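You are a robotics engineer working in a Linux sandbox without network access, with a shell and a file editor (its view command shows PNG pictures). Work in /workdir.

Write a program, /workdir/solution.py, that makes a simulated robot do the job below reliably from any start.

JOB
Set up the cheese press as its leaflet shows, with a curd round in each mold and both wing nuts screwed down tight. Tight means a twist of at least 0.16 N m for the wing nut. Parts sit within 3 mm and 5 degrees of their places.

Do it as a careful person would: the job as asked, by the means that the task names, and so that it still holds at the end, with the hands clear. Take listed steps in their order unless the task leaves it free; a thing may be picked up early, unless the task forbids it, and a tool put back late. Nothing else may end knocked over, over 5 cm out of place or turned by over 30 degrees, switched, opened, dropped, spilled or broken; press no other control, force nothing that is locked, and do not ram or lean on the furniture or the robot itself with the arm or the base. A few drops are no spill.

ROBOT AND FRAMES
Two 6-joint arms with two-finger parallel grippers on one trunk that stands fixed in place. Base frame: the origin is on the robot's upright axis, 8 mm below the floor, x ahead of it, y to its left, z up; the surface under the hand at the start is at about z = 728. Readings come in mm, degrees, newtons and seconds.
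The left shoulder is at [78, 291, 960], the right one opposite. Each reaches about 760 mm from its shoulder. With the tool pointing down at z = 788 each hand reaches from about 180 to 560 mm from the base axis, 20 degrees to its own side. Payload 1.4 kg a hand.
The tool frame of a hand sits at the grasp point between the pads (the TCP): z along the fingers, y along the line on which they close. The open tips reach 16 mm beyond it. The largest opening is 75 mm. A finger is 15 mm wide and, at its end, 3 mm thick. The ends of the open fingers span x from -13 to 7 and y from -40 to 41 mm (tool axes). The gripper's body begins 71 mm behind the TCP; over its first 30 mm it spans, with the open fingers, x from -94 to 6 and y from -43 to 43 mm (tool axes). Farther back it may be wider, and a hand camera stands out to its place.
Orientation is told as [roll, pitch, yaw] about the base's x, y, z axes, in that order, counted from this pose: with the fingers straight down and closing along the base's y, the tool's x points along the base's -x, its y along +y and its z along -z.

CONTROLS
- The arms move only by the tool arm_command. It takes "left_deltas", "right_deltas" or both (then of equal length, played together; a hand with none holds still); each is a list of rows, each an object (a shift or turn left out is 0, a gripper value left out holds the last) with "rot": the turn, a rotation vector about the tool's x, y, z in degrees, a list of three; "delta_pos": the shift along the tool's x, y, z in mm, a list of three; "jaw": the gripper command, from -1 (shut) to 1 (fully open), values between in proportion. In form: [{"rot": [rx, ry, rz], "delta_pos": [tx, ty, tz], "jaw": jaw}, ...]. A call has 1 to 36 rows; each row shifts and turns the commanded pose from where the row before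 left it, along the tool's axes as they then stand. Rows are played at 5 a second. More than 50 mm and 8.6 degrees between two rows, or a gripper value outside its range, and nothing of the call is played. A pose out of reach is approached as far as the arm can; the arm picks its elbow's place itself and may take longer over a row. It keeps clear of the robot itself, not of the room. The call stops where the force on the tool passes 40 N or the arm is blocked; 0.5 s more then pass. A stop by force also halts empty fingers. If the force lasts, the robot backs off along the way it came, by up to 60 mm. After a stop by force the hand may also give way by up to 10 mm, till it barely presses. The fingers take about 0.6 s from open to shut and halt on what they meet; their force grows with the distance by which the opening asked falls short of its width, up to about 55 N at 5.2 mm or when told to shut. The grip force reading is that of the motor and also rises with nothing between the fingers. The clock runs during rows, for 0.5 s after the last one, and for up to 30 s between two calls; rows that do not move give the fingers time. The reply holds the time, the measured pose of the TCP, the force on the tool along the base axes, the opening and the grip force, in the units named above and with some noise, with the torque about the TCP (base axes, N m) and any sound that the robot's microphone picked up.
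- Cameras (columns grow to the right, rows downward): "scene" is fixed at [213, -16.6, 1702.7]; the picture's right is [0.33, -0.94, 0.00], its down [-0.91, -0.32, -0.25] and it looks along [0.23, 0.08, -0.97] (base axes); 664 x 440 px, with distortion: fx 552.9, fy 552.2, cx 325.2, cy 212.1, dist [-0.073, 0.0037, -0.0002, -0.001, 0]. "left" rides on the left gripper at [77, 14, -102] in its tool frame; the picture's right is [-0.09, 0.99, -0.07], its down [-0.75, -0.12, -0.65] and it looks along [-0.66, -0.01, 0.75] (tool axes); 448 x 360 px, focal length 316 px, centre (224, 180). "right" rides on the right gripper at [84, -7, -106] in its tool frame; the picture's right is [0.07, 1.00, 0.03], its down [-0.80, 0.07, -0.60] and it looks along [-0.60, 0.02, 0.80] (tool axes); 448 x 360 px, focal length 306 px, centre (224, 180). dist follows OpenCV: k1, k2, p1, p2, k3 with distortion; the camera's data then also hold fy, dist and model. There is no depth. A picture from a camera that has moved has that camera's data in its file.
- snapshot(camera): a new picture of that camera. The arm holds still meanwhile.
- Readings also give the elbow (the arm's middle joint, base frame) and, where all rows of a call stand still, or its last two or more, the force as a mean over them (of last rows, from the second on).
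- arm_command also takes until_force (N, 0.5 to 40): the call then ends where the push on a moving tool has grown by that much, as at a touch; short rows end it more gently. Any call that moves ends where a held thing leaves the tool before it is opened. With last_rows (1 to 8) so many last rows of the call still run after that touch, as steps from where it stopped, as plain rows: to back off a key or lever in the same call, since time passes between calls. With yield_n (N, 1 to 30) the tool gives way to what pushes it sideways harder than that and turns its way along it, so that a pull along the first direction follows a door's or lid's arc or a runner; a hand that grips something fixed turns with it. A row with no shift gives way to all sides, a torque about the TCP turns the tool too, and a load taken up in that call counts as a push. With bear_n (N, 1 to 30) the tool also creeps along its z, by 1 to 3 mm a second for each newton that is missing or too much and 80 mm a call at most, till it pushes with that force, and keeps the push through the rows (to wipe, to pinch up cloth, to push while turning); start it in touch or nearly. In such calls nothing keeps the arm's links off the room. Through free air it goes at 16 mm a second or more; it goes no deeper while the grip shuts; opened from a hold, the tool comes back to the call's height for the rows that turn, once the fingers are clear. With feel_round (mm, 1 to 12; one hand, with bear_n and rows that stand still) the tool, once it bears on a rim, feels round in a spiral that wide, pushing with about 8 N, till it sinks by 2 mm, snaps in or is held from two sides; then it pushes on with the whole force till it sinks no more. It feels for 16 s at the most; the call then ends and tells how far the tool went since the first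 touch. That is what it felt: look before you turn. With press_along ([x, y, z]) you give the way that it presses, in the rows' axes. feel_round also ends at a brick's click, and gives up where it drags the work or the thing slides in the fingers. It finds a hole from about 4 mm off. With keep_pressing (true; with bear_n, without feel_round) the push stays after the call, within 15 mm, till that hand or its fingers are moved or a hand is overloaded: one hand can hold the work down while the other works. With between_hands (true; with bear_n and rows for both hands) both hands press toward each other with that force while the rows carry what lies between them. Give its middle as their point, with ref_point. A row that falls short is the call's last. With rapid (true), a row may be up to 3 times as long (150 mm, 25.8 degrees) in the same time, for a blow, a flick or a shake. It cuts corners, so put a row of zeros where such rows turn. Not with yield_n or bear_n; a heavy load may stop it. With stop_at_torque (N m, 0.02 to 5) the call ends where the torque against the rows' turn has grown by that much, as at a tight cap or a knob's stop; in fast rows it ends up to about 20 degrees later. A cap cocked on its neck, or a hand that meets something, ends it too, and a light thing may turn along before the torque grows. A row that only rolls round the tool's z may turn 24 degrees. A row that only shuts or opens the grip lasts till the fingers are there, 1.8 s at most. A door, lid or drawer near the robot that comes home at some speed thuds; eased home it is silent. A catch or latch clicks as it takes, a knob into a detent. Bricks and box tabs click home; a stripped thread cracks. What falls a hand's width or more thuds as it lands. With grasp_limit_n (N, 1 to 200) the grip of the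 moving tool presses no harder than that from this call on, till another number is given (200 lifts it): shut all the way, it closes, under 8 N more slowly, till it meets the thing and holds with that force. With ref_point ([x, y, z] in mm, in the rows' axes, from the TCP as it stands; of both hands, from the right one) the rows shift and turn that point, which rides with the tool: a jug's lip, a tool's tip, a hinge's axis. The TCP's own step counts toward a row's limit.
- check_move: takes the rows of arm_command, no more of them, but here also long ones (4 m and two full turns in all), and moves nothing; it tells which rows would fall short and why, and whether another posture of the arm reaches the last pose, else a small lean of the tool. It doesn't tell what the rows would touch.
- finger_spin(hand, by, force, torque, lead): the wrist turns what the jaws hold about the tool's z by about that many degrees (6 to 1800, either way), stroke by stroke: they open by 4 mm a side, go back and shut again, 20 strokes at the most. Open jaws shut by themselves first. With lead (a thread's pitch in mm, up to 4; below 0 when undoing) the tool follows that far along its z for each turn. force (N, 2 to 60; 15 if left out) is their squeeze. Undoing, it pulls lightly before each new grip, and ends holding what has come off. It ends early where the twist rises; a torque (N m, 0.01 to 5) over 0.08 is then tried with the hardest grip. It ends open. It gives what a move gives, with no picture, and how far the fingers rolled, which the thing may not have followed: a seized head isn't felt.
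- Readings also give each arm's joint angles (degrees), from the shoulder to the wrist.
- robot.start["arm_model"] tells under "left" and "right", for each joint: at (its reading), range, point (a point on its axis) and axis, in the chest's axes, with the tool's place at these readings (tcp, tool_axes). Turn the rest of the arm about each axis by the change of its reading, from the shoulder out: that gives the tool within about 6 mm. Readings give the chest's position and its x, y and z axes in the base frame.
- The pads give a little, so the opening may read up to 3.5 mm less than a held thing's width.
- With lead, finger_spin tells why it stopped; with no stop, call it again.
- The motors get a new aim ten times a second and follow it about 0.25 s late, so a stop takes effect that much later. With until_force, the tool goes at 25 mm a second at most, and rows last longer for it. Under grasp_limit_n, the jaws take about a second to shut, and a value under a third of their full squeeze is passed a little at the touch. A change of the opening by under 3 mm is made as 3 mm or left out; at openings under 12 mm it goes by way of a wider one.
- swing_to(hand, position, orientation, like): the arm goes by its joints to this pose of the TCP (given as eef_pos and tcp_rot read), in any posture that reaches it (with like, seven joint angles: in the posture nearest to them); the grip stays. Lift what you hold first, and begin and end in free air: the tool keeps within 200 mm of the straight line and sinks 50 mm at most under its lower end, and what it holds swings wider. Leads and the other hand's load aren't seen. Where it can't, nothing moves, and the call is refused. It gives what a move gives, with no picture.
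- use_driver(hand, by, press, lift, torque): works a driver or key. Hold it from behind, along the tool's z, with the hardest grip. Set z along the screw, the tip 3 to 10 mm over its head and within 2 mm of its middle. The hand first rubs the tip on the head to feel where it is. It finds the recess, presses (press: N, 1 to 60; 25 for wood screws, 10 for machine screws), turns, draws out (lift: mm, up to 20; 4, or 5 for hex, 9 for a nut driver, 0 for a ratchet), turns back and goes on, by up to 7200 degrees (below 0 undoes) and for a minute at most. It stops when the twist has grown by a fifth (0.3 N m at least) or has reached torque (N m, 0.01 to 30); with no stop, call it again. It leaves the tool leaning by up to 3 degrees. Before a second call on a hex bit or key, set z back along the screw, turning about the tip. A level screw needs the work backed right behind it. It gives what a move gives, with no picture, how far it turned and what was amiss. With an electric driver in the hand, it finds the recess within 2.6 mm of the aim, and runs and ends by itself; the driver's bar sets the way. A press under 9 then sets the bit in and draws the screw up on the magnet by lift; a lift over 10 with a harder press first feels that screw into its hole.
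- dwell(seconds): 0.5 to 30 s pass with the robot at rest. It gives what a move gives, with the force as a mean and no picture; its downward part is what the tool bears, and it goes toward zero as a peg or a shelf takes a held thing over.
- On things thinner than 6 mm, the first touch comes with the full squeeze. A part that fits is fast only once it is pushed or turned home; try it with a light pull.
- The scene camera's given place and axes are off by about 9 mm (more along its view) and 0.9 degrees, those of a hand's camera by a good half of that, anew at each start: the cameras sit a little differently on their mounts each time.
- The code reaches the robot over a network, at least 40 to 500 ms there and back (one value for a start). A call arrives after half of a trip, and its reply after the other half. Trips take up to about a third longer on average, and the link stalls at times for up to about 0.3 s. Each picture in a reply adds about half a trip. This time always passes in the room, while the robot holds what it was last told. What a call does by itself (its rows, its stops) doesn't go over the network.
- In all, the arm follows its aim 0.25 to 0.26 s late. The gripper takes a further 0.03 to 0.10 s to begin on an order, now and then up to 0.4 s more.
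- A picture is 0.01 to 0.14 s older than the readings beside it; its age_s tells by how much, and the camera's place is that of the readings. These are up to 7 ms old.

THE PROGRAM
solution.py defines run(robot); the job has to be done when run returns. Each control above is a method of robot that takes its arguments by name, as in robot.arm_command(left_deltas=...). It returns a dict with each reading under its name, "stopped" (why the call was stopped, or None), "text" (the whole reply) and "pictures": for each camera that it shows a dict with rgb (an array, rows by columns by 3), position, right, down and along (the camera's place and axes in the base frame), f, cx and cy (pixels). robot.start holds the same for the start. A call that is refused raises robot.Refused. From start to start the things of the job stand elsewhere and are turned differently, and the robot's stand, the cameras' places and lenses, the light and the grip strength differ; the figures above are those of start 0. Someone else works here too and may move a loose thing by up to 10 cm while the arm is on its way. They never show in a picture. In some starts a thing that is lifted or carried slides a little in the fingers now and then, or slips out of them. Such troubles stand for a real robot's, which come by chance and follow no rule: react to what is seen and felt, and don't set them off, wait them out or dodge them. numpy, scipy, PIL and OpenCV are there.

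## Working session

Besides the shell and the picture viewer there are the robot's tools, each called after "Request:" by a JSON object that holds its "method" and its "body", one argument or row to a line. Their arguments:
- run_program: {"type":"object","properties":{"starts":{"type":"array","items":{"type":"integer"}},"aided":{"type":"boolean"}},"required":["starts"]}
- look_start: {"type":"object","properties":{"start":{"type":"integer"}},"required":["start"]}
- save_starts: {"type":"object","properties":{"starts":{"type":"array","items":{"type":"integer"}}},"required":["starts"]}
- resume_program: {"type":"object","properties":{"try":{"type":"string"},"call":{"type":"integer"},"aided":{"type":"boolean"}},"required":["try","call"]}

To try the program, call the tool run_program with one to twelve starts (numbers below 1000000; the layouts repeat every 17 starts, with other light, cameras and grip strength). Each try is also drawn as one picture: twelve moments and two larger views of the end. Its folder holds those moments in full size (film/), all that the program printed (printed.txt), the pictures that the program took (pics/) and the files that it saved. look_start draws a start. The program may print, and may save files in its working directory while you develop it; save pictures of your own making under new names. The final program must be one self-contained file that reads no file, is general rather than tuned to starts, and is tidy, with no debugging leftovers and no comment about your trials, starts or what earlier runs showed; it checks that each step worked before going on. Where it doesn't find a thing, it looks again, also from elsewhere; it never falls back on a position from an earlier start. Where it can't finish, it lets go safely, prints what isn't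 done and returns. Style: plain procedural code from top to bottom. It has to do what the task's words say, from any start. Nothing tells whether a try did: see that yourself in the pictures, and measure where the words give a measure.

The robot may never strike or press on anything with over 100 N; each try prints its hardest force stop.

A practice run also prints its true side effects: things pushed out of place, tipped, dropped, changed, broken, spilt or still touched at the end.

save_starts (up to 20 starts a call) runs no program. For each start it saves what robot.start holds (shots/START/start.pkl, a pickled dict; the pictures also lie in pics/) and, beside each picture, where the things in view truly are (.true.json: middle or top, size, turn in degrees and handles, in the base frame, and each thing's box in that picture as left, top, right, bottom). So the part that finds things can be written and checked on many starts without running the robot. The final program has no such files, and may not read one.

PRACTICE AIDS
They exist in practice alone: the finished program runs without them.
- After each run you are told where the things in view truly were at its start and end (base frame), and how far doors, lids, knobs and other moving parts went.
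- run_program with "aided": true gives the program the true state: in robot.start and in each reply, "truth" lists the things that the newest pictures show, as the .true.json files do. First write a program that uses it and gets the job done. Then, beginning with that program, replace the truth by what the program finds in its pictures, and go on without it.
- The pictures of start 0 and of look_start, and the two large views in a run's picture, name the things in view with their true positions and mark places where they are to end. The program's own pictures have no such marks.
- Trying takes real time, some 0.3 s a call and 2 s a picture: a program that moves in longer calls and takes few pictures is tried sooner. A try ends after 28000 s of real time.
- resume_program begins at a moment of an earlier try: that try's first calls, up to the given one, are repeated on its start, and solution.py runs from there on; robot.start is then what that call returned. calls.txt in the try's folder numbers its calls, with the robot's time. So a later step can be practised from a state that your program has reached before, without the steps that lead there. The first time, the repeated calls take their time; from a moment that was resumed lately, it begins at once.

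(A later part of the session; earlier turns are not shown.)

```bash
cd /workdir; cat src/p2_cam.py src/p3_shape.py
```

```text
# ---------------------------------------------------------------- pictures and calibration

# Cross-sections of the finger on the +y side: z, least and most x, y of its pad and of its back.
FINGER = np.array([[16, 0, 6.5, 0, 2.6], [0, -12, 6, 0.1, 7], [-20, -27, 5.5, 0.3, 16],
                   [-40, -51, 5, 0.6, 24], [-52, -85, 5, 0.8, 26], [-62, -92, 5, 1, 28]])
FINGER_TIP = np.array([4.5, 1.5, 15.2])
SLIDE = np.array(list(itertools.product((-94, 2), (-48, 48), (-62, -86))), float)


def finger_sections(width):
    """The corners of the fingers' cross-sections: side, section, corner, xyz."""
    z, least, most, pad, back = FINGER.T
    corners = np.array([[most, pad, z], [most - back / 8, back, z], [least, back, z], [least, pad, z]])
    corners = corners.transpose(2, 0, 1) + Y * width / 2
    return np.array([corners, corners * [1, -1, 1]])


def camera_pose(picture):
    u, _, v = np.linalg.svd(np.array([picture['right'], picture['down'], picture['along']]).T)
    return frame(picture['position'], u @ v)


def project(view, points):
    local = (points - view['pose'][:3, 3]) @ view['pose'][:3, :3]
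    depth = np.maximum(local[..., 2], 1)
    return local[..., :2] / depth[..., None] * view['f'] + view['centre'], depth


def rays(view, pixels):
    flat = (np.asarray(pixels, float) - view['centre']) / view['f']
    return unit(np.c_[flat, np.ones(len(flat))]) @ view['pose'][:3, :3].T


def sample(image, pixels):
    """The image's values at an array (rows, columns, 2) of places; zero outside of it."""
    return cv2.remap(image, pixels.astype(np.float32), None, cv2.INTER_LINEAR)


def mount(hand):
    fix = ARMS[hand]['calibration']
    return ARMS[hand]['mount'] @ frame(fix[6:9], turn(fix[9:12]))


def locate_camera(view):
    links = chain(view['hand'], true_angles(view['hand'], view['angles'], view['way']) + view['slack'], foot_error(view['hand']))
    view['tool'] = links[-1]
    view['pose'] = links[-1] @ mount(view['hand'])
    view['jacobian'] = jacobian(links, view['pose'][:3, 3])


def gripper_free(view):
    """1 where the grippers leave the view free."""
    free = np.zeros(view['rgb'].shape[:2], np.uint8)
    free[1:-1, 1:-1] = 1
    for tool, width in ((view['tool'], view['width']), view['other']):
        pieces = [side[k:k + 2].reshape(-1, 3) for side in finger_sections(width) for k in range(len(FINGER) - 1)]
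        for piece in pieces + [SLIDE]:
            outline, depth = project(view, carry(tool, piece))
            if depth.min() > 10:
                cv2.fillConvexPoly(free, cv2.convexHull(outline.round().astype(np.int32)), 0)
    return cv2.erode(free, np.ones((5, 5))).astype(np.float32)


def edge_field(rgb, free):
    """Each pixel's colour gradient in units of the grain, as a vector at twice its angle."""
    smooth = np.log(cv2.GaussianBlur(rgb.astype(np.float32), (0, 0), 0.6) + 40)
    gx, gy = cv2.Scharr(smooth, -1, 1, 0) / 32, cv2.Scharr(smooth, -1, 0, 1) / 32
    field = np.dstack([dot(gx, gx) - dot(gy, gy), 2 * dot(gx, gy)])
    strength = np.sqrt(norm(field, axis=2)) + 1e-6
    return field / strength[..., None] / np.float32(2 * np.percentile(strength[free > 0], 35) + 0.012)


def prepare_view(view):
    locate_camera(view)
    view['free'] = gripper_free(view)
    view['colour'] = np.log(cv2.GaussianBlur(view['rgb'].astype(np.float32), (0, 0), 1.0) + 10)
    view['edges'] = edge_field(view['rgb'], view['free'])


def make_view(hand, picture, angles, way, width):
    exact = inverse(hand, camera_pose(picture) @ inv(ARMS[hand]['mount']))
    view = dict(hand=hand, rgb=np.asarray(picture['rgb'], np.uint8), f=picture['f'],
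                centre=np.array([picture['cx'], picture['cy']]) - 0.5, way=way, width=width,
                angles=exact if abs(exact - angles).max() < 3 else angles, slack=np.zeros(6),
                other=(ARMS[OTHER[hand]]['tool'], ARMS[OTHER[hand]]['width']))
    prepare_view(view)
    return view


def finger_tips(views):
    """Where the two open finger tips show in a hand's pictures, and the mask of the gripper."""
    stack = np.array([view['rgb'].max(2) for view in views], np.float32)
    light = cv2.GaussianBlur(np.sort(stack, 0)[-max(len(views) // 2, 1):].mean(0), (0, 0), 0.6)
    level = cv2.threshold(light.astype(np.uint8), 0, 255, cv2.THRESH_OTSU)[0]
    labels, _ = ndimage.label(light < level)
    gripper = np.isin(labels, labels[-40:][labels[-40:] > 0])
    fine = cv2.resize(light, None, fx=4, fy=4, interpolation=cv2.INTER_CUBIC) < level
    fine &= np.kron(ndimage.binary_dilation(gripper), np.ones((4, 4), bool))
    dark = (np.argwhere(fine)[:, ::-1] - 1.5) / 4
    view, tips = views[0], []
    for side in (1, -1):
        tip = (FINGER_TIP + Y * view['width'] / 2) * [1, side, 1]
        guess, back = project(view, carry(view['tool'], np.array([tip, tip + [-8, 3 * side, -20]])))[0]
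        near = dark[norm(dark - guess, axis=1) < 60]
        reach = (near - guess) @ unit(guess - back)
        if len(near) and reach.max() < 45:
            tips.append((tip, near[reach > reach.max() - 3].mean(0)))
    return tips, gripper


def match_features(views, gap, ratio):
    """Pairs of like features in two pictures whose rays pass within gap of each other."""
    pairs = []
    for (i, a), (j, b) in itertools.combinations(enumerate(views), 2):
        if min(len(a['spots']), len(b['spots'])) < 5:
            continue
        likeness = a['looks'] @ b['looks'].T
        first, second = np.arange(len(likeness)), likeness.argmax(1)
        rival, best = np.partition(likeness, -2, axis=1)[:, -2:].T
        ray_a, ray_b = rays(a, a['spots']), rays(b, b['spots'][second])
        between, normal = b['pose'][:3, 3] - a['pose'][:3, 3], cross(ray_a, ray_b)
        far = dot(cross(between, ray_b), normal) / np.maximum(dot(normal, normal), 1e-9)
        good = ((likeness.argmax(0)[second] == first) & (1 - best < ratio ** 2 * (1 - rival))
                & (abs(unit(normal) @ between) < gap) & (far > 80))
        if good.sum() >= 4:
            pairs.append((i, j, a['spots'][good], b['spots'][second[good]]))
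    return pairs


def adjust_calibration(views, pairs, tips, tolerance):
    """One least squares step that brings matched rays together and the finger tips into place."""
    size = len(CALIBRATION)
    spread = np.r_[CALIBRATION_SPREAD, CALIBRATION_SPREAD, np.tile(JOINT_SCATTER, len(views))]
    state = np.concatenate([ARMS[hand]['calibration'] - CALIBRATION for hand in HANDS]
                           + [view['slack'] for view in views])
    curvature, pull = np.diag(spread ** -2), state / spread ** 2
    motion = np.zeros((len(views), 6, len(state)))
    for k, view in enumerate(views):
        at = size * HANDS.index(view['hand'])
        motion[k, :, at:at + size] = view['jacobian'] @ joint_error_terms(view['hand'], view['angles'])
        motion[k, :, at + 6:at + 12] = np.kron(np.eye(2), view['pose'][:3, :3])
        motion[k, :3, at + 24:at + 27] = np.eye(3)
        motion[k, :, 2 * size + 6 * k:2 * size + 6 * k + 6] = view['jacobian']
    agreeing = 0
    for i, j, spots_a, spots_b in pairs:
        a, b = rays(views[i], spots_a), rays(views[j], spots_b)
        between, normal = views[i]['pose'][:3, 3] - views[j]['pose'][:3, 3], cross(a, b)
        turn_a, turn_b = cross(a, cross(b, between)), cross(b, cross(between, a))
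        pixels = views[i]['f'] / np.sqrt(dot(turn_a, turn_a) + dot(turn_b, turn_b))
        miss = normal @ between * pixels
        shift = normal - np.outer(normal @ between, between) / (between @ between)
        slope = np.c_[shift, np.radians(turn_a), -shift, np.radians(turn_b)] * pixels[:, None]
        weighted = slope.T * 4 / tolerance ** 2 / (1 + (miss / tolerance) ** 2) ** 2
        both = np.vstack([motion[i], motion[j]])
        curvature += both.T @ (weighted @ slope) @ both
        pull += both.T @ (weighted @ miss)
        agreeing += (abs(miss) < 1).sum()
    for k, tip, pixel in tips:
        view = views[k]
        local = point(inv(mount(view['hand'])), tip)
        lens = np.c_[np.eye(2), -local[:2] / local[2]] * view['f'] / local[2]
        slope = np.zeros((2, len(state)))
        at = size * HANDS.index(view['hand'])
        slope[:, at + 6:at + 12] = np.c_[-lens, np.radians(cross(lens, local))]
        miss = local[:2] / local[2] * view['f'] + view['centre'] - pixel
        curvature += slope.T @ slope * 2
        pull += slope.T @ miss * 2
    state -= np.linalg.solve(curvature, pull)
    for k, hand in enumerate(HANDS):
        ARMS[hand]['calibration'] = CALIBRATION + state[k * size:(k + 1) * size]
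    for view, slack in zip(views, state[2 * size:].reshape(-1, 6)):
        view['slack'] = slack
        locate_camera(view)
    return agreeing


def calibrate(views):
    """Finds the joints' zeros and the cameras' mounts from overlapping pictures of the room."""
    sift, tips = cv2.SIFT_create(900, 3, 0.01), []
    for hand in HANDS:
        own = [k for k, view in enumerate(views) if view['hand'] == hand]
        found, gripper = finger_tips([views[k] for k in own])
        tips += [(own[0], tip, pixel) for tip, pixel in found]
        room = (~ndimage.binary_dilation(gripper, iterations=5)).astype(np.uint8)
        for k in own:
            spots, looks = sift.detectAndCompute(cv2.cvtColor(views[k]['rgb'], cv2.COLOR_RGB2GRAY), room)
            views[k]['spots'] = np.array([spot.pt for spot in spots]) - 0.25
            views[k]['looks'] = np.sqrt(looks / looks.sum(1, keepdims=True)) if spots else None
    for gap, ratio, tolerances in ((60, 0.75, (40, 30, 20, 14, 10, 7, 5, 3, 2)),
                                   (6, 0.9, (3, 2, 1.5, 1, 1, 1))):
        pairs = match_features(views, gap, ratio)
        for tolerance in tolerances:
            agreeing = adjust_calibration(views, pairs, tips, tolerance)
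    return agreeing


# ---------------------------------------------------------------- the parts' shapes

def circle(radius, x=0.0):
    return dict(radius=radius, centre=np.array([x, 0.0]))


def polygon(corners):
    corners = np.array(corners, float)
    normals = unit(np.roll(corners, -1, 0) - corners) @ [[0, -1], [1, 0]]
    normals *= np.sign(dot(normals, corners - corners.mean(0)))[:, None]
    return dict(corners=corners, normals=normals, levels=dot(normals, corners))


def rectangle(length, width):
    return polygon(np.array([[1, 1], [-1, 1], [-1, -1], [1, -1]]) * [length / 2, width / 2])


def solid(section, low, high, holes=(), rotation=np.eye(3), creases=True):
    """A section with holes, drawn out from low to high along the z axis of rotation."""
    return dict(section=section, low=low, high=high, holes=holes, rotation=rotation, creases=creases)


def along_section(section, spacing):
    """Points round a section and the direction in which it runs at each."""
    if 'radius' in section:
        angle = np.linspace(0, 2 * np.pi, max(12, int(6.3 * section['radius'] / spacing)), endpoint=False)
        out = np.c_[np.cos(angle), np.sin(angle)]
        return section['centre'] + out * section['radius'], out @ [[0, 1], [-1, 0]]
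    places, ways = [], []
    for a, b in zip(section['corners'], np.roll(section['corners'], -1, 0)):
        count = max(1, round(norm(b - a) / spacing))
        places += [a + (b - a) * (k + 0.5) / count for k in range(count)]
        ways += [unit(b - a)] * count
    return np.array(places), np.array(ways)


def shape(spacing, *solids):
    """Edge samples (place, direction, radius of a cylinder's outline) and surface points of solids."""
    edges, skin = [], []
    for piece in solids:
        low, high, rotation = piece['low'], piece['high'], piece['rotation']
        count = max(1, round((high - low) / spacing))
        heights = low + (high - low) * (np.arange(count) + 0.5) / count
        section, rows = piece['section'], []
        for outline, z in itertools.product((section, *piece['holes']), (low, high)):
            rows += [(*place, z, *way, 0, 0) for place, way in zip(*along_section(outline, spacing))]
        if 'radius' in section:
            rows += [(*section['centre'], z, *Z, side * section['radius']) for z in heights for side in (1, -1)]
        elif piece['creases']:
            rows += [(*corner, z, *Z, 0) for z in heights for corner in section['corners']]
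        edges.append(np.array(rows) @ block_diag(rotation, rotation, 1).T)
        skin += [rotation @ [*place, z] for place in along_section(section, 9)[0]
                 for z in np.linspace(low, high, 2 + int((high - low) / 12))]
    skin = np.array(skin)
    middle = (skin.min(0) + skin.max(0)) / 2
    return dict(solids=solids, edges=np.vstack(edges), skin=skin, middle=middle,
                height=skin[:, 2].max(), reach=norm(skin - middle, axis=1).max() + 3)


ROD_X, ROD_RADIUS, ROD_TOP, BASE_TOP = 84.4, 3.3, 171.5, 25.0
SEAT_X, SEAT_TOP, PAN_FLOOR, PAN_RIM = 33.8, 7.0, 3.0, 14.5
WING = np.array([[7.5, 1.5], [15.5, 7], [20.1, 14.5], [19.5, 19.5], [14.5, 20.3], [7.5, 12]])
WING_SPAN, HUB_HEIGHT = 40.0, 10.5
UPRIGHT_PLATE = np.array([X, Z, -Y]).T
SHAPES = {
    'board': shape(12, solid(rectangle(550, 338), -12, -1.2, creases=False)),
    'base': shape(7, solid(rectangle(210.2, 99), 0, BASE_TOP),
                  *[solid(circle(ROD_RADIUS, x), BASE_TOP, ROD_TOP) for x in (ROD_X, -ROD_X)]),
    'pan': shape(6, solid(rectangle(144, 75), 0, PAN_RIM, [rectangle(138.4, 69.4)], creases=False),
                 solid(rectangle(138.4, 69.4), 1, PAN_FLOOR, creases=False),
                 *[solid(circle(radius, x), top - 0.4, top) for x in (SEAT_X, -SEAT_X)
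                   for radius, top in ((24.6, PAN_FLOOR + 0.8), (23, SEAT_TOP))],
                 *[solid(circle(9.5, x), 0, 21.3, [circle(4.5, x)]) for x in (ROD_X, -ROD_X)]),
    'bar': shape(6, solid(rectangle(201.5, 30.6), 0, 17.4, [circle(4.5, x) for x in (ROD_X, -ROD_X)])),
    'curd': shape(5, solid(circle(23), 2.6, 33.8), solid(circle(20.4), 0, 36.4)),
    'mold': shape(5, solid(circle(27.8), 0, 57.6, [circle(25.6)])),
    'follower': shape(4, solid(circle(23.75), 0, 7.7), solid(circle(11), 7.7, 39.6)),
    'spring': shape(3, solid(circle(8.2), 0.4, 24.7, [circle(5.5)])),
    'washer': shape(3, solid(circle(12), 0, 8.7, [circle(4.6)])),
    'nut': shape(2.5, solid(circle(7.8), 0, HUB_HEIGHT, [circle(4)]),
                 *[solid(polygon(WING * [side, 1]), -1.4, 1.4, rotation=UPRIGHT_PLATE, creases=False)
                   for side in (1, -1)]),
}


def new_thing(kind, pose):
    return dict(kind=kind, pose=pose, size=np.full(3, WORLD['scale']), score=0.0, awkward=0)


def sized(thing):
    """The thing's pose with its scale, and with the squash that fingers give a soft thing."""
    return thing['pose'] @ thing.get('squash', np.eye(4)) * np.r_[thing['size'], 1]


def middle(thing):
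    return point(sized(thing), SHAPES[thing['kind']]['middle'])


def section_distance(section, places):
    if 'radius' in section:
        return norm(places - section['centre'], axis=-1) - section['radius']
    return (places @ section['normals'].T - section['levels']).max(-1)


def distance(thing, points):
    """How far each point is from the thing; below zero inside it."""
    local, least = carry(inv(sized(thing)), points), np.inf
    for piece in SHAPES[thing['kind']]['solids']:
        p = local @ piece['rotation']
        flat = section_distance(piece['section'], p[..., :2])
        for hole in piece['holes']:
            flat = np.maximum(flat, -section_distance(hole, p[..., :2]))
        tall = np.maximum(piece['low'] - p[..., 2], p[..., 2] - piece['high'])
        least = np.minimum(least, np.where((flat > 0) & (tall > 0), np.hypot(flat, tall), np.maximum(flat, tall)))
    return least


def section_span(section, start, way):
    """Where lines enter and leave a section, in multiples of way."""
    if 'radius' in section:
        start = start - section['centre']
        a, b = dot(way, way) + 1e-12, dot(start, way)
        half = np.sqrt(np.maximum(b * b - a * (dot(start, start) - section['radius'] ** 2), 0))
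        return (-b - half) / a, (-b + half) / a
    rate = way @ section['normals'].T + 1e-12
    meet = (section['levels'] - start @ section['normals'].T) / rate
    return np.where(rate < 0, meet, -1e6).max(-1), np.where(rate > 0, meet, 1e6).min(-1)


def hides(thing, points, eyes):
    """Whether the thing stands between each point and its eye."""
    back = inv(sized(thing))
    start = carry(back, points)
    way = carry(back, eyes) - start
    length, inside = norm(way, axis=-1), 0
    for piece in SHAPES[thing['kind']]['solids']:
        p, w = start @ piece['rotation'], way / length[..., None] @ piece['rotation'] + 1e-12
        a, b = (piece['low'] - p[..., 2]) / w[..., 2], (piece['high'] - p[..., 2]) / w[..., 2]
        first, last = np.maximum(np.minimum(a, b), 0), np.minimum(np.maximum(a, b), length)
        for section in (piece['section'], *piece['holes']):
            enter, leave = section_span(section, p[..., :2], w[..., :2])
            through = np.maximum(np.minimum(leave, last) - np.maximum(enter, first), 0)
            inside = inside + (through if section is piece['section'] else -through)
    return inside > 0.6


# ---------------------------------------------------------------- fitting shapes to pictures

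def visible_edges(thing, views, others):
    """The thing's edge samples that show: view number, place and direction in the thing's frame."""
    pose, edges = sized(thing), SHAPES[thing['kind']]['edges']
    eyes = np.array([view['pose'][:3, 3] for view in views])
    to_eye = carry(inv(pose), eyes)[:, None] - edges[:, :3]
    sideways = cross(edges[:, 3:6], to_eye)
    lean = np.minimum(abs(edges[:, 6:]) / (norm(sideways, axis=-1, keepdims=True) + 1e-9), 1)
    local = edges[:, :3] + (unit(sideways) * edges[:, 6:] * np.sqrt(1 - lean ** 2)
                            + unit(cross(sideways, edges[:, 3:6])) * abs(edges[:, 6:]) * lean)
    points = carry(pose, local)
    shown = np.array([sample(view['free'], project(view, p[None])[0])[0] > 0.9 for view, p in zip(views, points)])
    number, index = np.nonzero(shown & (lean[..., 0] < 0.8) & (norm(sideways, axis=-1) > 0.1 * norm(to_eye, axis=-1)))
    keep = ~hides(thing, points[number, index], eyes[number])
    centre = middle(thing)
    for other in others:
        away = middle(other) - centre
        aside = norm(cross(unit(eyes - centre), away), axis=1).min()
        if other is not thing and aside < SHAPES[thing['kind']]['reach'] + SHAPES[other['kind']]['reach']:
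            keep &= ~hides(other, points[number, index], eyes[number])
    return number[keep], local[number[keep], index[keep]], edges[index[keep], 3:6]


def find_edges(views, number, points, ways, reach):
    """Looks to both sides of each edge sample for an edge in its picture.

    Gives how many pixels off the edge lies, how clear it is (0 to 1), and the pixels per mm
    by which a shift of the sample moves it toward that side.
    """
    poses = np.array([view['pose'] for view in views])[number]
    focal = np.array([view['f'] for view in views])[number, None]
    local = np.einsum('ni,nij->nj', points - poses[:, :3, 3], poses[:, :3, :3])
    depth = np.maximum(local[:, 2:], 1)
    plane = cross(local, np.einsum('ni,nij->nj', ways, poses[:, :3, :3]))
    plane /= norm(plane[:, :2], axis=1, keepdims=True) + 1e-9
    normal = plane[:, :2]
    steps = np.arange(-np.ceil(reach) - 1, np.ceil(reach) + 2)
    pixels = (local[:, :2] / depth * focal)[:, None] + steps[:, None] * normal[:, None]
    field = np.zeros(pixels.shape, np.float32)
    for k in np.unique(number):
        at = pixels[number == k] + views[k]['centre']
        field[number == k] = sample(views[k]['edges'], at) * sample(views[k]['free'], at)[..., None]
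    response = dot(field, np.c_[normal[:, 0] ** 2 - normal[:, 1] ** 2, 2 * normal[:, 0] * normal[:, 1]][:, None])
    before, here, after = response[:, :-2], np.maximum(response[:, 1:-1], 0), response[:, 2:]
    clear = here ** 2 / (here ** 2 + 1) * here ** 2 / (dot(field, field)[:, 1:-1] + 1e-9)
    clear *= (here > before) & (here >= after)
    best = np.arange(len(points)), (clear * np.exp(-(steps[1:-1] / reach) ** 2)).argmax(1)
    bend = np.maximum(2 * here[best] - before[best] - after[best], 1e-6)
    offset = steps[1:-1][best[1]] + np.clip((after[best] - before[best]) / (2 * bend), -0.5, 0.5)
    return offset, clear[best], np.einsum('nij,nj->ni', poses[:, :3, :3], plane) * focal / depth


def freedom(shift, rise, lean, spin, grow=1e-5):
    """How far a fit may move a thing: a covariance of its shift, turn and three scales."""
    return block_diag(np.diag(np.square([shift, shift, rise, lean, lean, spin])),
                      grow ** 2 * np.ones((3, 3)) + 1e-10 * np.eye(3))


def fit(things, freedoms, views, reaches=(8, 6, 4, 3, 2, 2), slack=1.0, others=()):
    """Moves the things till their edges lie on those of the pictures, and scores them.

    Each camera may be off by slack mm (one number, or one for each view). A thing's entry
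    'rides' names an earlier thing that it is fixed to.
    """
    count = 9 * len(things)
    slack, eyes = np.ones(len(views)) * slack, np.array([view['pose'][:3, 3] for view in views])
    prior = block_diag(*map(inv, freedoms), np.diag(np.repeat(np.c_[slack, np.minimum(slack, 1) / 4], 3) ** -2.0))
    state = np.zeros(len(prior))
    lead = [next((j for j, t in enumerate(things) if t is thing.get('rides')), k) for k, thing in enumerate(things)]
    for round_number, reach in enumerate((*reaches, 2)):
        if round_number % 3 == 0 or round_number == len(reaches):
            samples = [visible_edges(thing, views, [*things, *others]) for thing in things]
        slopes, offsets, clears = [], [], []
        pivots = [middle(things[k]) for k in lead]
        for thing, k, pivot, (number, local, ways) in zip(things, lead, pivots, samples):
            pose = sized(thing)
            points = carry(pose, local)
            shift, rotation = state[count:].reshape(-1, 2, 3)[number].transpose(1, 0, 2)
            seen = points + shift + np.radians(cross(rotation, points - eyes[number]))
            offset, clear, pull = find_edges(views, number, seen, ways @ pose[:3, :3].T, reach)
            slope = np.zeros((len(points), len(state)))
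            slope[:, 9 * k:9 * k + 9] = np.c_[pull, np.radians(cross(points - pivot, pull)), pull @ pose[:3, :3] * local]
            slope[np.arange(len(points))[:, None], count + 6 * number[:, None] + np.arange(6)] = \
                np.c_[pull, np.radians(cross(points - eyes[number], pull))]
            slopes.append(slope), offsets.append(offset), clears.append(clear)
            support = clear * np.exp(-(offset / np.maximum(1.2, 0.8 * norm(pull, axis=1))) ** 2)
            thing['shown'] = np.bincount(number, minlength=len(views))
            thing['scores'] = np.bincount(number, support, len(views)) / (thing['shown'] + 2)
            thing['score'] = support.sum() / (len(support) + 10)
        if round_number == len(reaches):
            for view, (shift, rotation) in zip(views, state[count:].reshape(-1, 2, 3)):
                view['fitted'] = frame(view['pose'][:3, 3] - shift, turn(-rotation) @ view['pose'][:3, :3])
            return
        slope, offset, clear = np.vstack(slopes), np.concatenate(offsets), np.concatenate(clears)
        step = np.zeros(len(state))
        for tolerance in (reach, reach / 2, reach / 3):
            weighted = slope.T * clear / (1 + ((offset - slope @ step) / tolerance) ** 2) ** 2 / (1 + tolerance ** 2)
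            step = np.linalg.solve(weighted @ slope + prior, weighted @ offset - prior @ state)
        state += step
        for thing, k, pivot in zip(things, lead, pivots):
            shift, rotation, grow = step[9 * k:9 * k + 9].reshape(3, 3)
            thing['pose'] = frame(pivot + shift, turn(rotation)) @ frame(-pivot) @ thing['pose']
            thing['size'] = thing['size'] * (1 + grow)
```

```bash
cd /workdir; cat src/p4_move.py src/p6_plan.py
```

```text
# ---------------------------------------------------------------- moving an arm

FRICTION = np.array([0.25, 1.0, 0.55, 0.6, 0.55, 0.55])
STIFFNESS = np.array([80, 80, 80, 10, 10, 10])
OPENING = 75.0


def note(reply):
    for hand, arm in ARMS.items():
        arm.update(angles=read_angles(reply, hand), width=reply[hand + '_grip_width'],
                   force=np.array(reply[hand + '_contact_force']),
                   torque=np.array(reply[hand + '_wrist_torque']))
        arm['posture'] = true_angles(hand, arm['angles'], arm['way'])
        arm['tool'] = tool_at(hand, arm['posture'])
        if arm['held']:
            thing, closing = arm['held'], arm['hold'][1, :3]
            thing['pose'] = arm['tool'] @ arm['hold']
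            if thing['kind'] == 'curd':
                give = np.clip(1 - arm['width'] / (45 * WORLD['scale']), 0, 0.25)
                thing['squash'] = frame(rotation=np.eye(3) - give * np.outer(closing, closing))


def tool_at(hand, posture):
    return chain(hand, posture, foot_error(hand))[-1]


def posture_for(hand, tool):
    return inverse(hand, inv(foot_error(hand)) @ tool)


def rows_through(hand, commands):
    poses = forward(hand, np.vstack([ARMS[hand]['command'], commands]))
    return [dict(delta_pos=step[:3, 3].round(4).tolist(), rot=turn_of(step[:3, :3]).round(4).tolist())
            for step in inv(poses[:-1]) @ poses[1:]]


def send(hand, commands, **options):
    """Plays motor commands, one a row. Gives the reason of a stop, or None."""
    arm = ARMS[hand]
    for first in range(0, len(commands), 36):
        rows = rows_through(hand, commands[first:first + 36])
        rows[0]['jaw'] = 2 * arm['opening'] / OPENING - 1
        reply = WORLD['robot'].arm_command(**{hand + '_deltas': rows}, **options)
        arm['command'] = commands[first + len(rows) - 1]
        note(reply)
        if reply['stopped']:
            arm['command'] = arm['angles']
            return reply['stopped']
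        if 'out of reach' in reply['text']:
            restart_command(hand, reply)
            return 'out of reach'
    return None


def restart_command(hand, reply):
    """Makes the measured pose the commanded one, after a call that left the command unknown."""
    ARMS[hand]['command'] = read_angles(reply, hand)
    try:
        note(WORLD['robot'].swing_to(hand=hand, position=reply[hand + '_eef_pos'],
                                     orientation=reply[hand + '_tcp_rot']))
    except WORLD['robot'].Refused:
        note(reply)


def subdivide(hand, postures, step):
    """The postures of a way, without its first, with no more than step mm between two."""
    fine = []
    for a, b in zip(postures, postures[1:]):
        tools = forward(hand, np.linspace(a, b, 9))
        moves = inv(tools[:-1]) @ tools[1:]
        turns = np.degrees(norm(moves[:, :3, :3] - np.eye(3), axis=(1, 2)) / np.sqrt(2))
        most = 8 * max(norm(moves[:, :3, 3], axis=1).max(), 5.8 * turns.max())
        fine += list(np.linspace(a, b, int(max(most, 4 * abs(b - a).max()) / step) + 2)[1:])
    return np.array(fine)


def droop(hand, posture):
    """By how much the joints give under the weight of what the hand bears."""
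    arm = ARMS[hand]
    if not arm['load']:
        return 0
    links = chain(hand, posture)
    lever = np.degrees(jacobian(links, (links[-1] @ arm['hold'])[:3, 3])[2]) / 1000
    return np.degrees(arm['load'] * lever / STIFFNESS)


def follow(hand, postures, step=44, rest=2, free=True, **options):
    """Goes through true postures, leading each joint by what its friction holds it back.

    What a move in free air falls short by corrects the friction and sag expected from then on.
    """
    arm = ARMS[hand]
    commands, before = [arm['command']], arm['posture']
    for posture in subdivide(hand, [arm['posture'], *postures], step):
        arm['way'] = np.clip(arm['way'] + (posture - before) / 0.15, -1, 1)
        before, aim = posture, motor_angles(hand, posture) + GEAR_LAG * arm['way']
        lead = arm['friction'] * arm['way'] + arm['sag'] + droop(hand, posture)
        commands.append(np.clip(aim + lead, LOWEST - 1, HIGHEST + 1))
    moved = abs(aim - arm['angles']) > 0.8
    commands = subdivide(hand, commands, 48)
    stopped = send(hand, np.vstack([commands] + [commands[-1]] * rest), **options)
    if free and rest and not stopped:
        short = np.clip(aim - arm['angles'], -3, 3) * moved
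        arm['sag'] = arm['sag'] + short - 0.8 * np.clip(short, -0.3, 0.3)
        arm['friction'] = np.maximum(arm['friction'] + 0.15 * np.clip(short, -0.4, 0.4) * arm['way'], 0)
    return stopped


def set_jaws(hand, opening, force=200):
    ARMS[hand]['opening'] = min(opening, OPENING)
    send(hand, np.tile(ARMS[hand]['command'], (3, 1)), grasp_limit_n=force)


def look(hand):
    arm = ARMS[hand]
    picture = WORLD['robot'].snapshot(camera=hand)['pictures'][hand]
    return make_view(hand, picture, arm['angles'], arm['way'], arm['width'])


def begin(robot):
    WORLD.update(robot=robot, level=np.eye(4), scale=1.0, doubt=0.03, things=[], base=None,
                 chance=np.random.default_rng(0))
    for hand in HANDS:
        angles = read_angles(robot.start, hand)
        ARMS[hand] = dict(calibration=CALIBRATION, command=angles, way=np.zeros(6), friction=FRICTION,
                          sag=np.zeros(6), cast=np.zeros(3), opening=OPENING, held=None, load=0, ahead=[],
                          mount=inv(forward(hand, angles)) @ camera_pose(robot.start['pictures'][hand]))
    note(robot.start)


MIRROR = {'left': np.ones(6), 'right': np.array([-1, 1, 1, 1, -1, -1])}
HOME = np.array([0, -15, 22, -12, 0, 0])
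SURVEY = np.array([[-4, 1, 13, -13, 0, 4], [-6, 20, -8, -12, 0, -54], [-6, -4, 24, -46, -2, -93],
                   [-15, 12, 3, -29, -20, -89], [-36, 21, -3, -46, -2, -108], [-34, 41, -40, -8, -21, -27],
                   [-32, 18, -6, -13, 0, 77], [-31, 3, 12, -33, 18, 95], [-52, 33, -28, -7, 14, 50],
                   [-39, 18, -2, -6, -2, 9], [-42, -5, 23, -22, 26, 13], [-4, -10, 26, -25, -29, 10]])


def survey():
    """Overlapping pictures of the whole work place from both hands, high above all things."""
    views = []
    for hand in HANDS:
        follow(hand, [HOME * MIRROR[hand]])
    for hand in HANDS:
        for posture in SURVEY * MIRROR[hand]:
            follow(hand, [posture], rest=3)
            views.append(look(hand))
        follow(hand, [HOME * MIRROR[hand]])
    return views


# ---------------------------------------------------------------- planning ways and grips

# Balls that cover an arm with some room to spare: link, place on it, radius.
ARM_BALLS = [*[(1, (0, 0, z), 55) for z in (190, 264)], *[(2, (x, 0, 55), 48) for x in (40, 95, 150, 200, 245)],
             *[(3, (x, 0, -74), 42) for x in (0, 35, 65)], (3, (30, 0, -35), 42),
             *[(6, (-44, 0, z), 37) for z in (-100, -125, -150)],
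             *[(6, (x, y, -74), 17) for x in np.linspace(-83, -9, 5) for y in np.linspace(-38, 38, 5)],
             *[(6, (x, 0, -125), 16) for x in (0, 20, 40, 60)]]
CAMERA_RADIUS = 20
PLATE_FRONT, PLATE_LOW, PLATE_HIGH, WIDEST = 170, 794, 865, 475


def finger_balls(opening):
    balls = []
    for z in (14.7, 11, 6, 0, -8, -18, -30, -43, -54):
        least, most, _, back = (np.interp(-z, -FINGER[:, 0], column) for column in FINGER.T[1:])
        count = 2 + int((most - least - back) / max(0.7 * back, 5))
        balls += [(x, side * (opening + back) / 2, z, back / 2) for side in (1, -1)
                  for x in np.linspace(least + back / 2, most - back / 2, count)]
    return np.array(balls)


def arm_balls(hand, postures, opening, loaded=True):
    """The places (posture, ball, xyz) and radii of balls that cover an arm and what it holds."""
    arm, links = ARMS[hand], chain(hand, postures, foot_error(hand))
    on_tool = [finger_balls(opening), [[*point(mount(hand), -13 * Z), CAMERA_RADIUS]]]
    if loaded and arm['held']:
        skin = carry(arm['hold'], SHAPES[arm['held']['kind']]['skin'] * arm['held']['size'])
        on_tool.append(np.c_[skin, np.zeros(len(skin))])
    on_tool = np.vstack(on_tool)
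    places = [carry(links[link], np.array([place], float)) for link, place, _ in ARM_BALLS]
    return (np.concatenate([carry(links[6], on_tool[:, :3]), *places], -2),
            np.r_[on_tool[:, 3], [radius for _, _, radius in ARM_BALLS]])


def map_clutter(bare):
    """A cautious guess at the height of whatever stands beside and behind the board."""
    board, points = WORLD['board'], at_height(PLAN, ground(PLAN) + 10)
    ahead = board['pose'][:2, 1] * np.sign(board['pose'][0, 1])
    behind = (PLAN - board['pose'][:2, 3]) @ ahead > -169 * board['size'][1]
    clutter = ndimage.binary_opening((bare < 0.15) & (off_board(PLAN) > 5) & behind, iterations=2)
    for thing in WORLD['things']:
        clutter &= distance(thing, points) > 25
    breadth = ndimage.maximum_filter(ndimage.distance_transform_edt(clutter), 25) * CELL
    WORLD['clutter'] = np.maximum(clutter * np.minimum(1.5 * breadth, 60), behind * (off_board(PLAN) - 130))


def clutter_at(points):
    cells = np.clip(((points[..., :2] - PLAN[0, 0]) / CELL).astype(int), 0, np.array(PLAN.shape[:2]) - 1)
    return WORLD['clutter'][cells[..., 0], cells[..., 1]]


def clearance(hand, postures, opening, things, loaded=True):
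    """The least gap between the arm and its surroundings in each posture.

    Not loaded, it rates grips: the fingers may then graze the ground, and an idle other arm counts as parked.
    """
    arm, other = ARMS[hand], ARMS[OTHER[hand]]
    points, radii = arm_balls(hand, postures, opening, loaded)
    above = points[..., 2] - WORLD['board']['pose'][2, 3]
    clutter = clutter_at(points)
    as_read = forward(hand, postures + arm['angles'] - arm['posture']) @ inv(tool_at(hand, postures))
    x, y, z = np.moveaxis(carry(as_read, points), -1, 0)
    gaps = np.min([np.where(clutter > 0, above + BOARD_THICKNESS - clutter, 99), WIDEST - abs(y),
                   np.hypot(np.maximum(x - PLATE_FRONT, 0), z - np.clip(z, PLATE_LOW, PLATE_HIGH)),
                   np.maximum(np.hypot(x - 60, abs(y) - 300) - 60, abs(z - 920) - 70),
                   np.hypot(x + 40, np.maximum(abs(y) - 40, 0)) - 85], 0)
    for thing in things:
        near = norm(points - middle(thing), axis=-1) < SHAPES[thing['kind']]['reach'] + radii + 30
        gaps[near] = np.minimum(gaps[near], distance(thing, points[near]))
    for posture in (other['posture'], *other['ahead']) if loaded or other['held'] else [HOME]:
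        places, sizes = arm_balls(OTHER[hand], posture, other['width'])
        near = ((points > places.min(0) - 110) & (points < places.max(0) + 110)).all(-1)
        gaps[near] = np.minimum(gaps[near], (cdist(points[near], places) - sizes).min(1))
    to_ground = np.minimum(np.maximum(above, off_board(points)), above + BOARD_THICKNESS) - radii
    return np.minimum(gaps - radii, to_ground if loaded else 2.5 * to_ground + 3.5).min(1)


def joint_room(postures):
    """How many degrees the joint nearest to its limit has left; below zero if out of reach."""
    room = np.minimum(postures - LOWEST, HIGHEST - postures).min(-1)
    return np.nan_to_num(np.minimum(room, (postures[..., 2] + 66) / 2), nan=-99)


def room(hand, postures):
    return joint_room(postures - ARMS[hand]['calibration'][:6])


def lying_about(but=None):
    return [thing for thing in WORLD['things']
            if thing is not but and all(thing is not arm['held'] for arm in ARMS.values())]


def straight(hand, start, goal, step):
    """The postures that take the tool from one pose to another along a straight line."""
    shift, rotation = goal[:3, 3] - start[:3, 3], turn_of(goal[:3, :3] @ start[:3, :3].T)
    count = 1 + int(max(norm(shift), 3 * norm(rotation)) / step)
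    return posture_for(hand, np.array([frame(start[:3, 3] + shift * part, turn(rotation * part) @ start[:3, :3])
                                       for part in np.linspace(0, 1, count + 1)[1:]]))


def ways_to(hand, goal):
    """Lists of postures that lead to a goal: level ones for a loaded hand, then many by length."""
    arm, chance = ARMS[hand], np.random.default_rng(0)
    start, ways = arm['posture'], [[]]
    for _ in range(400):
        marks = np.sort(chance.choice([0, 0, 0.2, 0.5, 0.8, 1, 1], chance.integers(1, 4)))
        stops = start + np.outer(marks, goal - start)
        inward, upward = chance.random((2, len(stops), 1)) ** 1.5
        stops += (HOME - stops) * [0, 1, 1, 1, 0.5, 0] * inward - upward * [0, 40, 0, 0, 0, 0]
        if room(hand, stops).min() > 0 and stops[:, 1].min() > -35:
            ways.append(list(np.repeat(stops, 2, 0)))
    ways.sort(key=lambda way: sum(norm(step * [1, 1, 1, 0.7, 0.5, 0.3]) + 3 for step in np.diff([start, *way, goal], axis=0)))
    ends = arm['tool'], tool_at(hand, goal)
    for rise in (140, 100, 70, 45, 20, 0) if arm['held'] else ():
        up, over = (shifted(end, Z * (max(ends[0][2, 3], ends[1][2, 3]) + rise - end[2, 3])) for end in ends)
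        way = np.vstack([straight(hand, a, b, 30) for a, b in ((ends[0], up), (up, over), (over, ends[1]))])
        if room(hand, way).min() > 0 and abs(np.diff(way, axis=0)).max() < 30:
            ways.insert(0, list(way))
    return ways


def travel(hand, goal, rest=2):
    """Takes the first way to a posture that keeps well clear of everything, or else the clearest."""
    arm, best, best_gap = ARMS[hand], None, -np.inf
    for way in ways_to(hand, goal):
        postures = np.vstack([arm['posture'], subdivide(hand, [arm['posture'], *way, goal], 20)])
        gaps = clearance(hand, postures, max(arm['width'], arm['opening']), lying_about())
        gone = 0.3 * np.r_[0, norm(np.diff(tool_at(hand, postures)[:, :3, 3], axis=0), axis=1).cumsum()]
        wanted = np.minimum(np.minimum(gaps[0] + gone, gaps[-1] + gone[-1] - gone) - 5, 22)
        if (gaps - wanted).min() > best_gap and (gaps > np.minimum(wanted, 3)).all():
            best, best_gap = way, (gaps - wanted).min()
        if best_gap >= 0:
            break
    if best is None:
        raise RuntimeError(f'no free way for the {hand} arm')
    step = 44 if not arm['held'] else 14 if arm['held']['kind'] == 'base' else 32
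    stopped = follow(hand, [*best, goal], step, rest)
    if stopped:
        raise RuntimeError(f'the {hand} arm was stopped: {stopped}')


def slide(hand, tool, step=12, **options):
    postures = straight(hand, ARMS[hand]['tool'], tool, 0.9 * step)
    if room(hand, postures[-1]) < -4:
        raise RuntimeError(f'the {hand} arm does not reach')
    return follow(hand, postures[np.isfinite(postures).all(1)], step * 2, **options)


def grip_on(place, depth, rotation):
    """A tool pose in a thing's frame that has a place between the fingers, depth mm past the TCP."""
    return frame(place, rotation @ DOWN) @ frame([-np.interp(depth, [0, 13], [-2, 2]), 0, -depth])


# Where each kind is held: place, depth between the fingers, turn of the hand, width, handicap.
HANDLES = {
    'base': [((ROD_X, 0, z), -2, turn(Z * spin), 2 * ROD_RADIUS, 3 * abs(np.cos(np.radians(spin))))
             for z in (110, 150) for spin in range(0, 360, 30)],
    'pan': [((x, 36.2, 10), 11, turn(Z * spin), 3, abs(x) / 8) for x in range(-32, 33, 8) for spin in (0, 180)],
    'bar': [((x, 0, 10), 8, turn(0 * Z), 30.6, abs(x) / 8) for x in range(-36, 37, 12)],
    'curd': [((0, 0, 22), depth, turn(0 * Z), 46, depth / 3) for depth in (6, 12)],
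    'mold': [((0, 0, z), 6, turn(0 * Z), 55.7, (46 - z) / 7) for z in (46, 32)],
    'follower': [((0, 0, 32), 7, turn(0 * Z), 22, 0)],
    'spring': [((0, 0, z), depth, turn(0 * Z), 17, depth / 2) for z, depth in ((15, 8), (15, 12))],
    'washer': [((0, 0, 5.2), 12.5, turn(0 * Z), 24, 0)],
    'nut': [((0, 0, 16), 9, turn(Z * 90), WING_SPAN, 0), ((0, 0, 5.5), 12.5, turn(0 * Z), 15.5, 3),
            *[((0, 0, 5.2), 10, turn(X * 90) @ turn(Z * spin), HUB_HEIGHT, 0) for spin in (0, 180)]]}
STEEPEST = {'pan': 30, 'bar': 40, 'washer': 50, 'nut': 50, 'base': 80}


def grips(thing):
    """The ways to hold a thing: the tool's pose in its frame, the width held, and a handicap.

    For a thing that is awkward to get at, skewed copies of them are added.
    """
    kind = thing['kind']
    steepest, scale = STEEPEST.get(kind, 110), WORLD['scale']
    skews = [np.zeros(6), *np.random.default_rng(0).uniform(-1, 1, (24 * thing['awkward'], 6))]
    found = [(grip_on(np.array(place) * scale, depth, rotation @ turn(Y * pitch) @ turn(skew[:3] * [14, 5, 14]))
              @ frame(skew[3:] * [2, 0, 2]), width * scale,
              handicap + abs(pitch) / (30 if kind == 'base' else 10) + 3 * norm(skew))
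             for place, depth, rotation, width, handicap in HANDLES[kind]
             for pitch in range(-steepest, steepest + 1, 5 if steepest == 50 else 10) for skew in skews]
    return [np.array(column) for column in zip(*found)]


def symmetries(thing):
    """The turns in its own frame that leave a thing looking the same."""
    kind, centre = thing['kind'], SHAPES[thing['kind']]['middle'] * Z * thing['size']
    spins = range(0, 360, 15 if RESTS[kind][0] is STANDING else 180)
    flips = (0, 180) if kind in ('bar', 'curd', 'mold', 'spring', 'washer') else (0,)
    return np.array([frame(centre, turn(Z * spin) @ turn(X * flip)) @ frame(-centre) for flip in flips for spin in spins])


def way_out(tools):
    """The direction in which open fingers leave a thing: between upward and backward."""
    closing = tools[..., :3, 1]
    return unit(Z - closing * closing[..., 2:] - tools[..., :3, 2])


def shifted(poses, shift):
    moved = poses.copy()
    moved[..., :3, 3] += shift
    return moved


def rate_tools(hand, stages, opening, things):
    """How good each of many tool poses is; stages holds them and the poses that the hand passes with them."""
    postures = posture_for(hand, np.array(stages))
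    spare = room(hand, postures).min(0)
    gaps = np.where(spare > 0, 7.0, -4)
    for stage in postures:
        left = np.flatnonzero(gaps > -4)
        for batch in (left[first:first + 2000] for first in range(0, len(left), 2000)):
            gaps[batch] = np.minimum(gaps[batch], clearance(hand, stage[batch], opening, things, False))
    worth = -12 * np.exp(-gaps / 2.5) - 12 / (np.clip(spare, 0, 12) + 2) - abs(postures[..., 5].mean(0)) / 120
    return np.where(gaps > -4, worth, -np.inf)


def rate_grips(hand, thing, poses, moves, slack, things, wanted=True):
    """For each wanted grip on a thing at any of these poses: the best tool pose and its worth.

    The fingers stand open by slack; the hand makes the given moves, or goes along its way out if none.
    """
    holds, widths, _ = grips(thing)
    copies = (np.array(poses)[:, None] @ symmetries(thing)).reshape(-1, 4, 4)
    tools = copies @ holds[:, None]
    worth = np.full(tools.shape[:2], -np.inf)
    for width in np.unique(widths):
        chosen = ((widths == width) & wanted)[:, None] & (tools[..., 2, 2] < -0.1)
        some = tools[chosen]
        stages = [move @ some for move in moves] or [shifted(some, back * way_out(some)) for back in (0, 15, 45)]
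        worth[chosen] = rate_tools(hand, stages, min(width + slack, OPENING), things)
    return tools[np.arange(len(tools)), worth.argmax(1)], worth.max(1)
```

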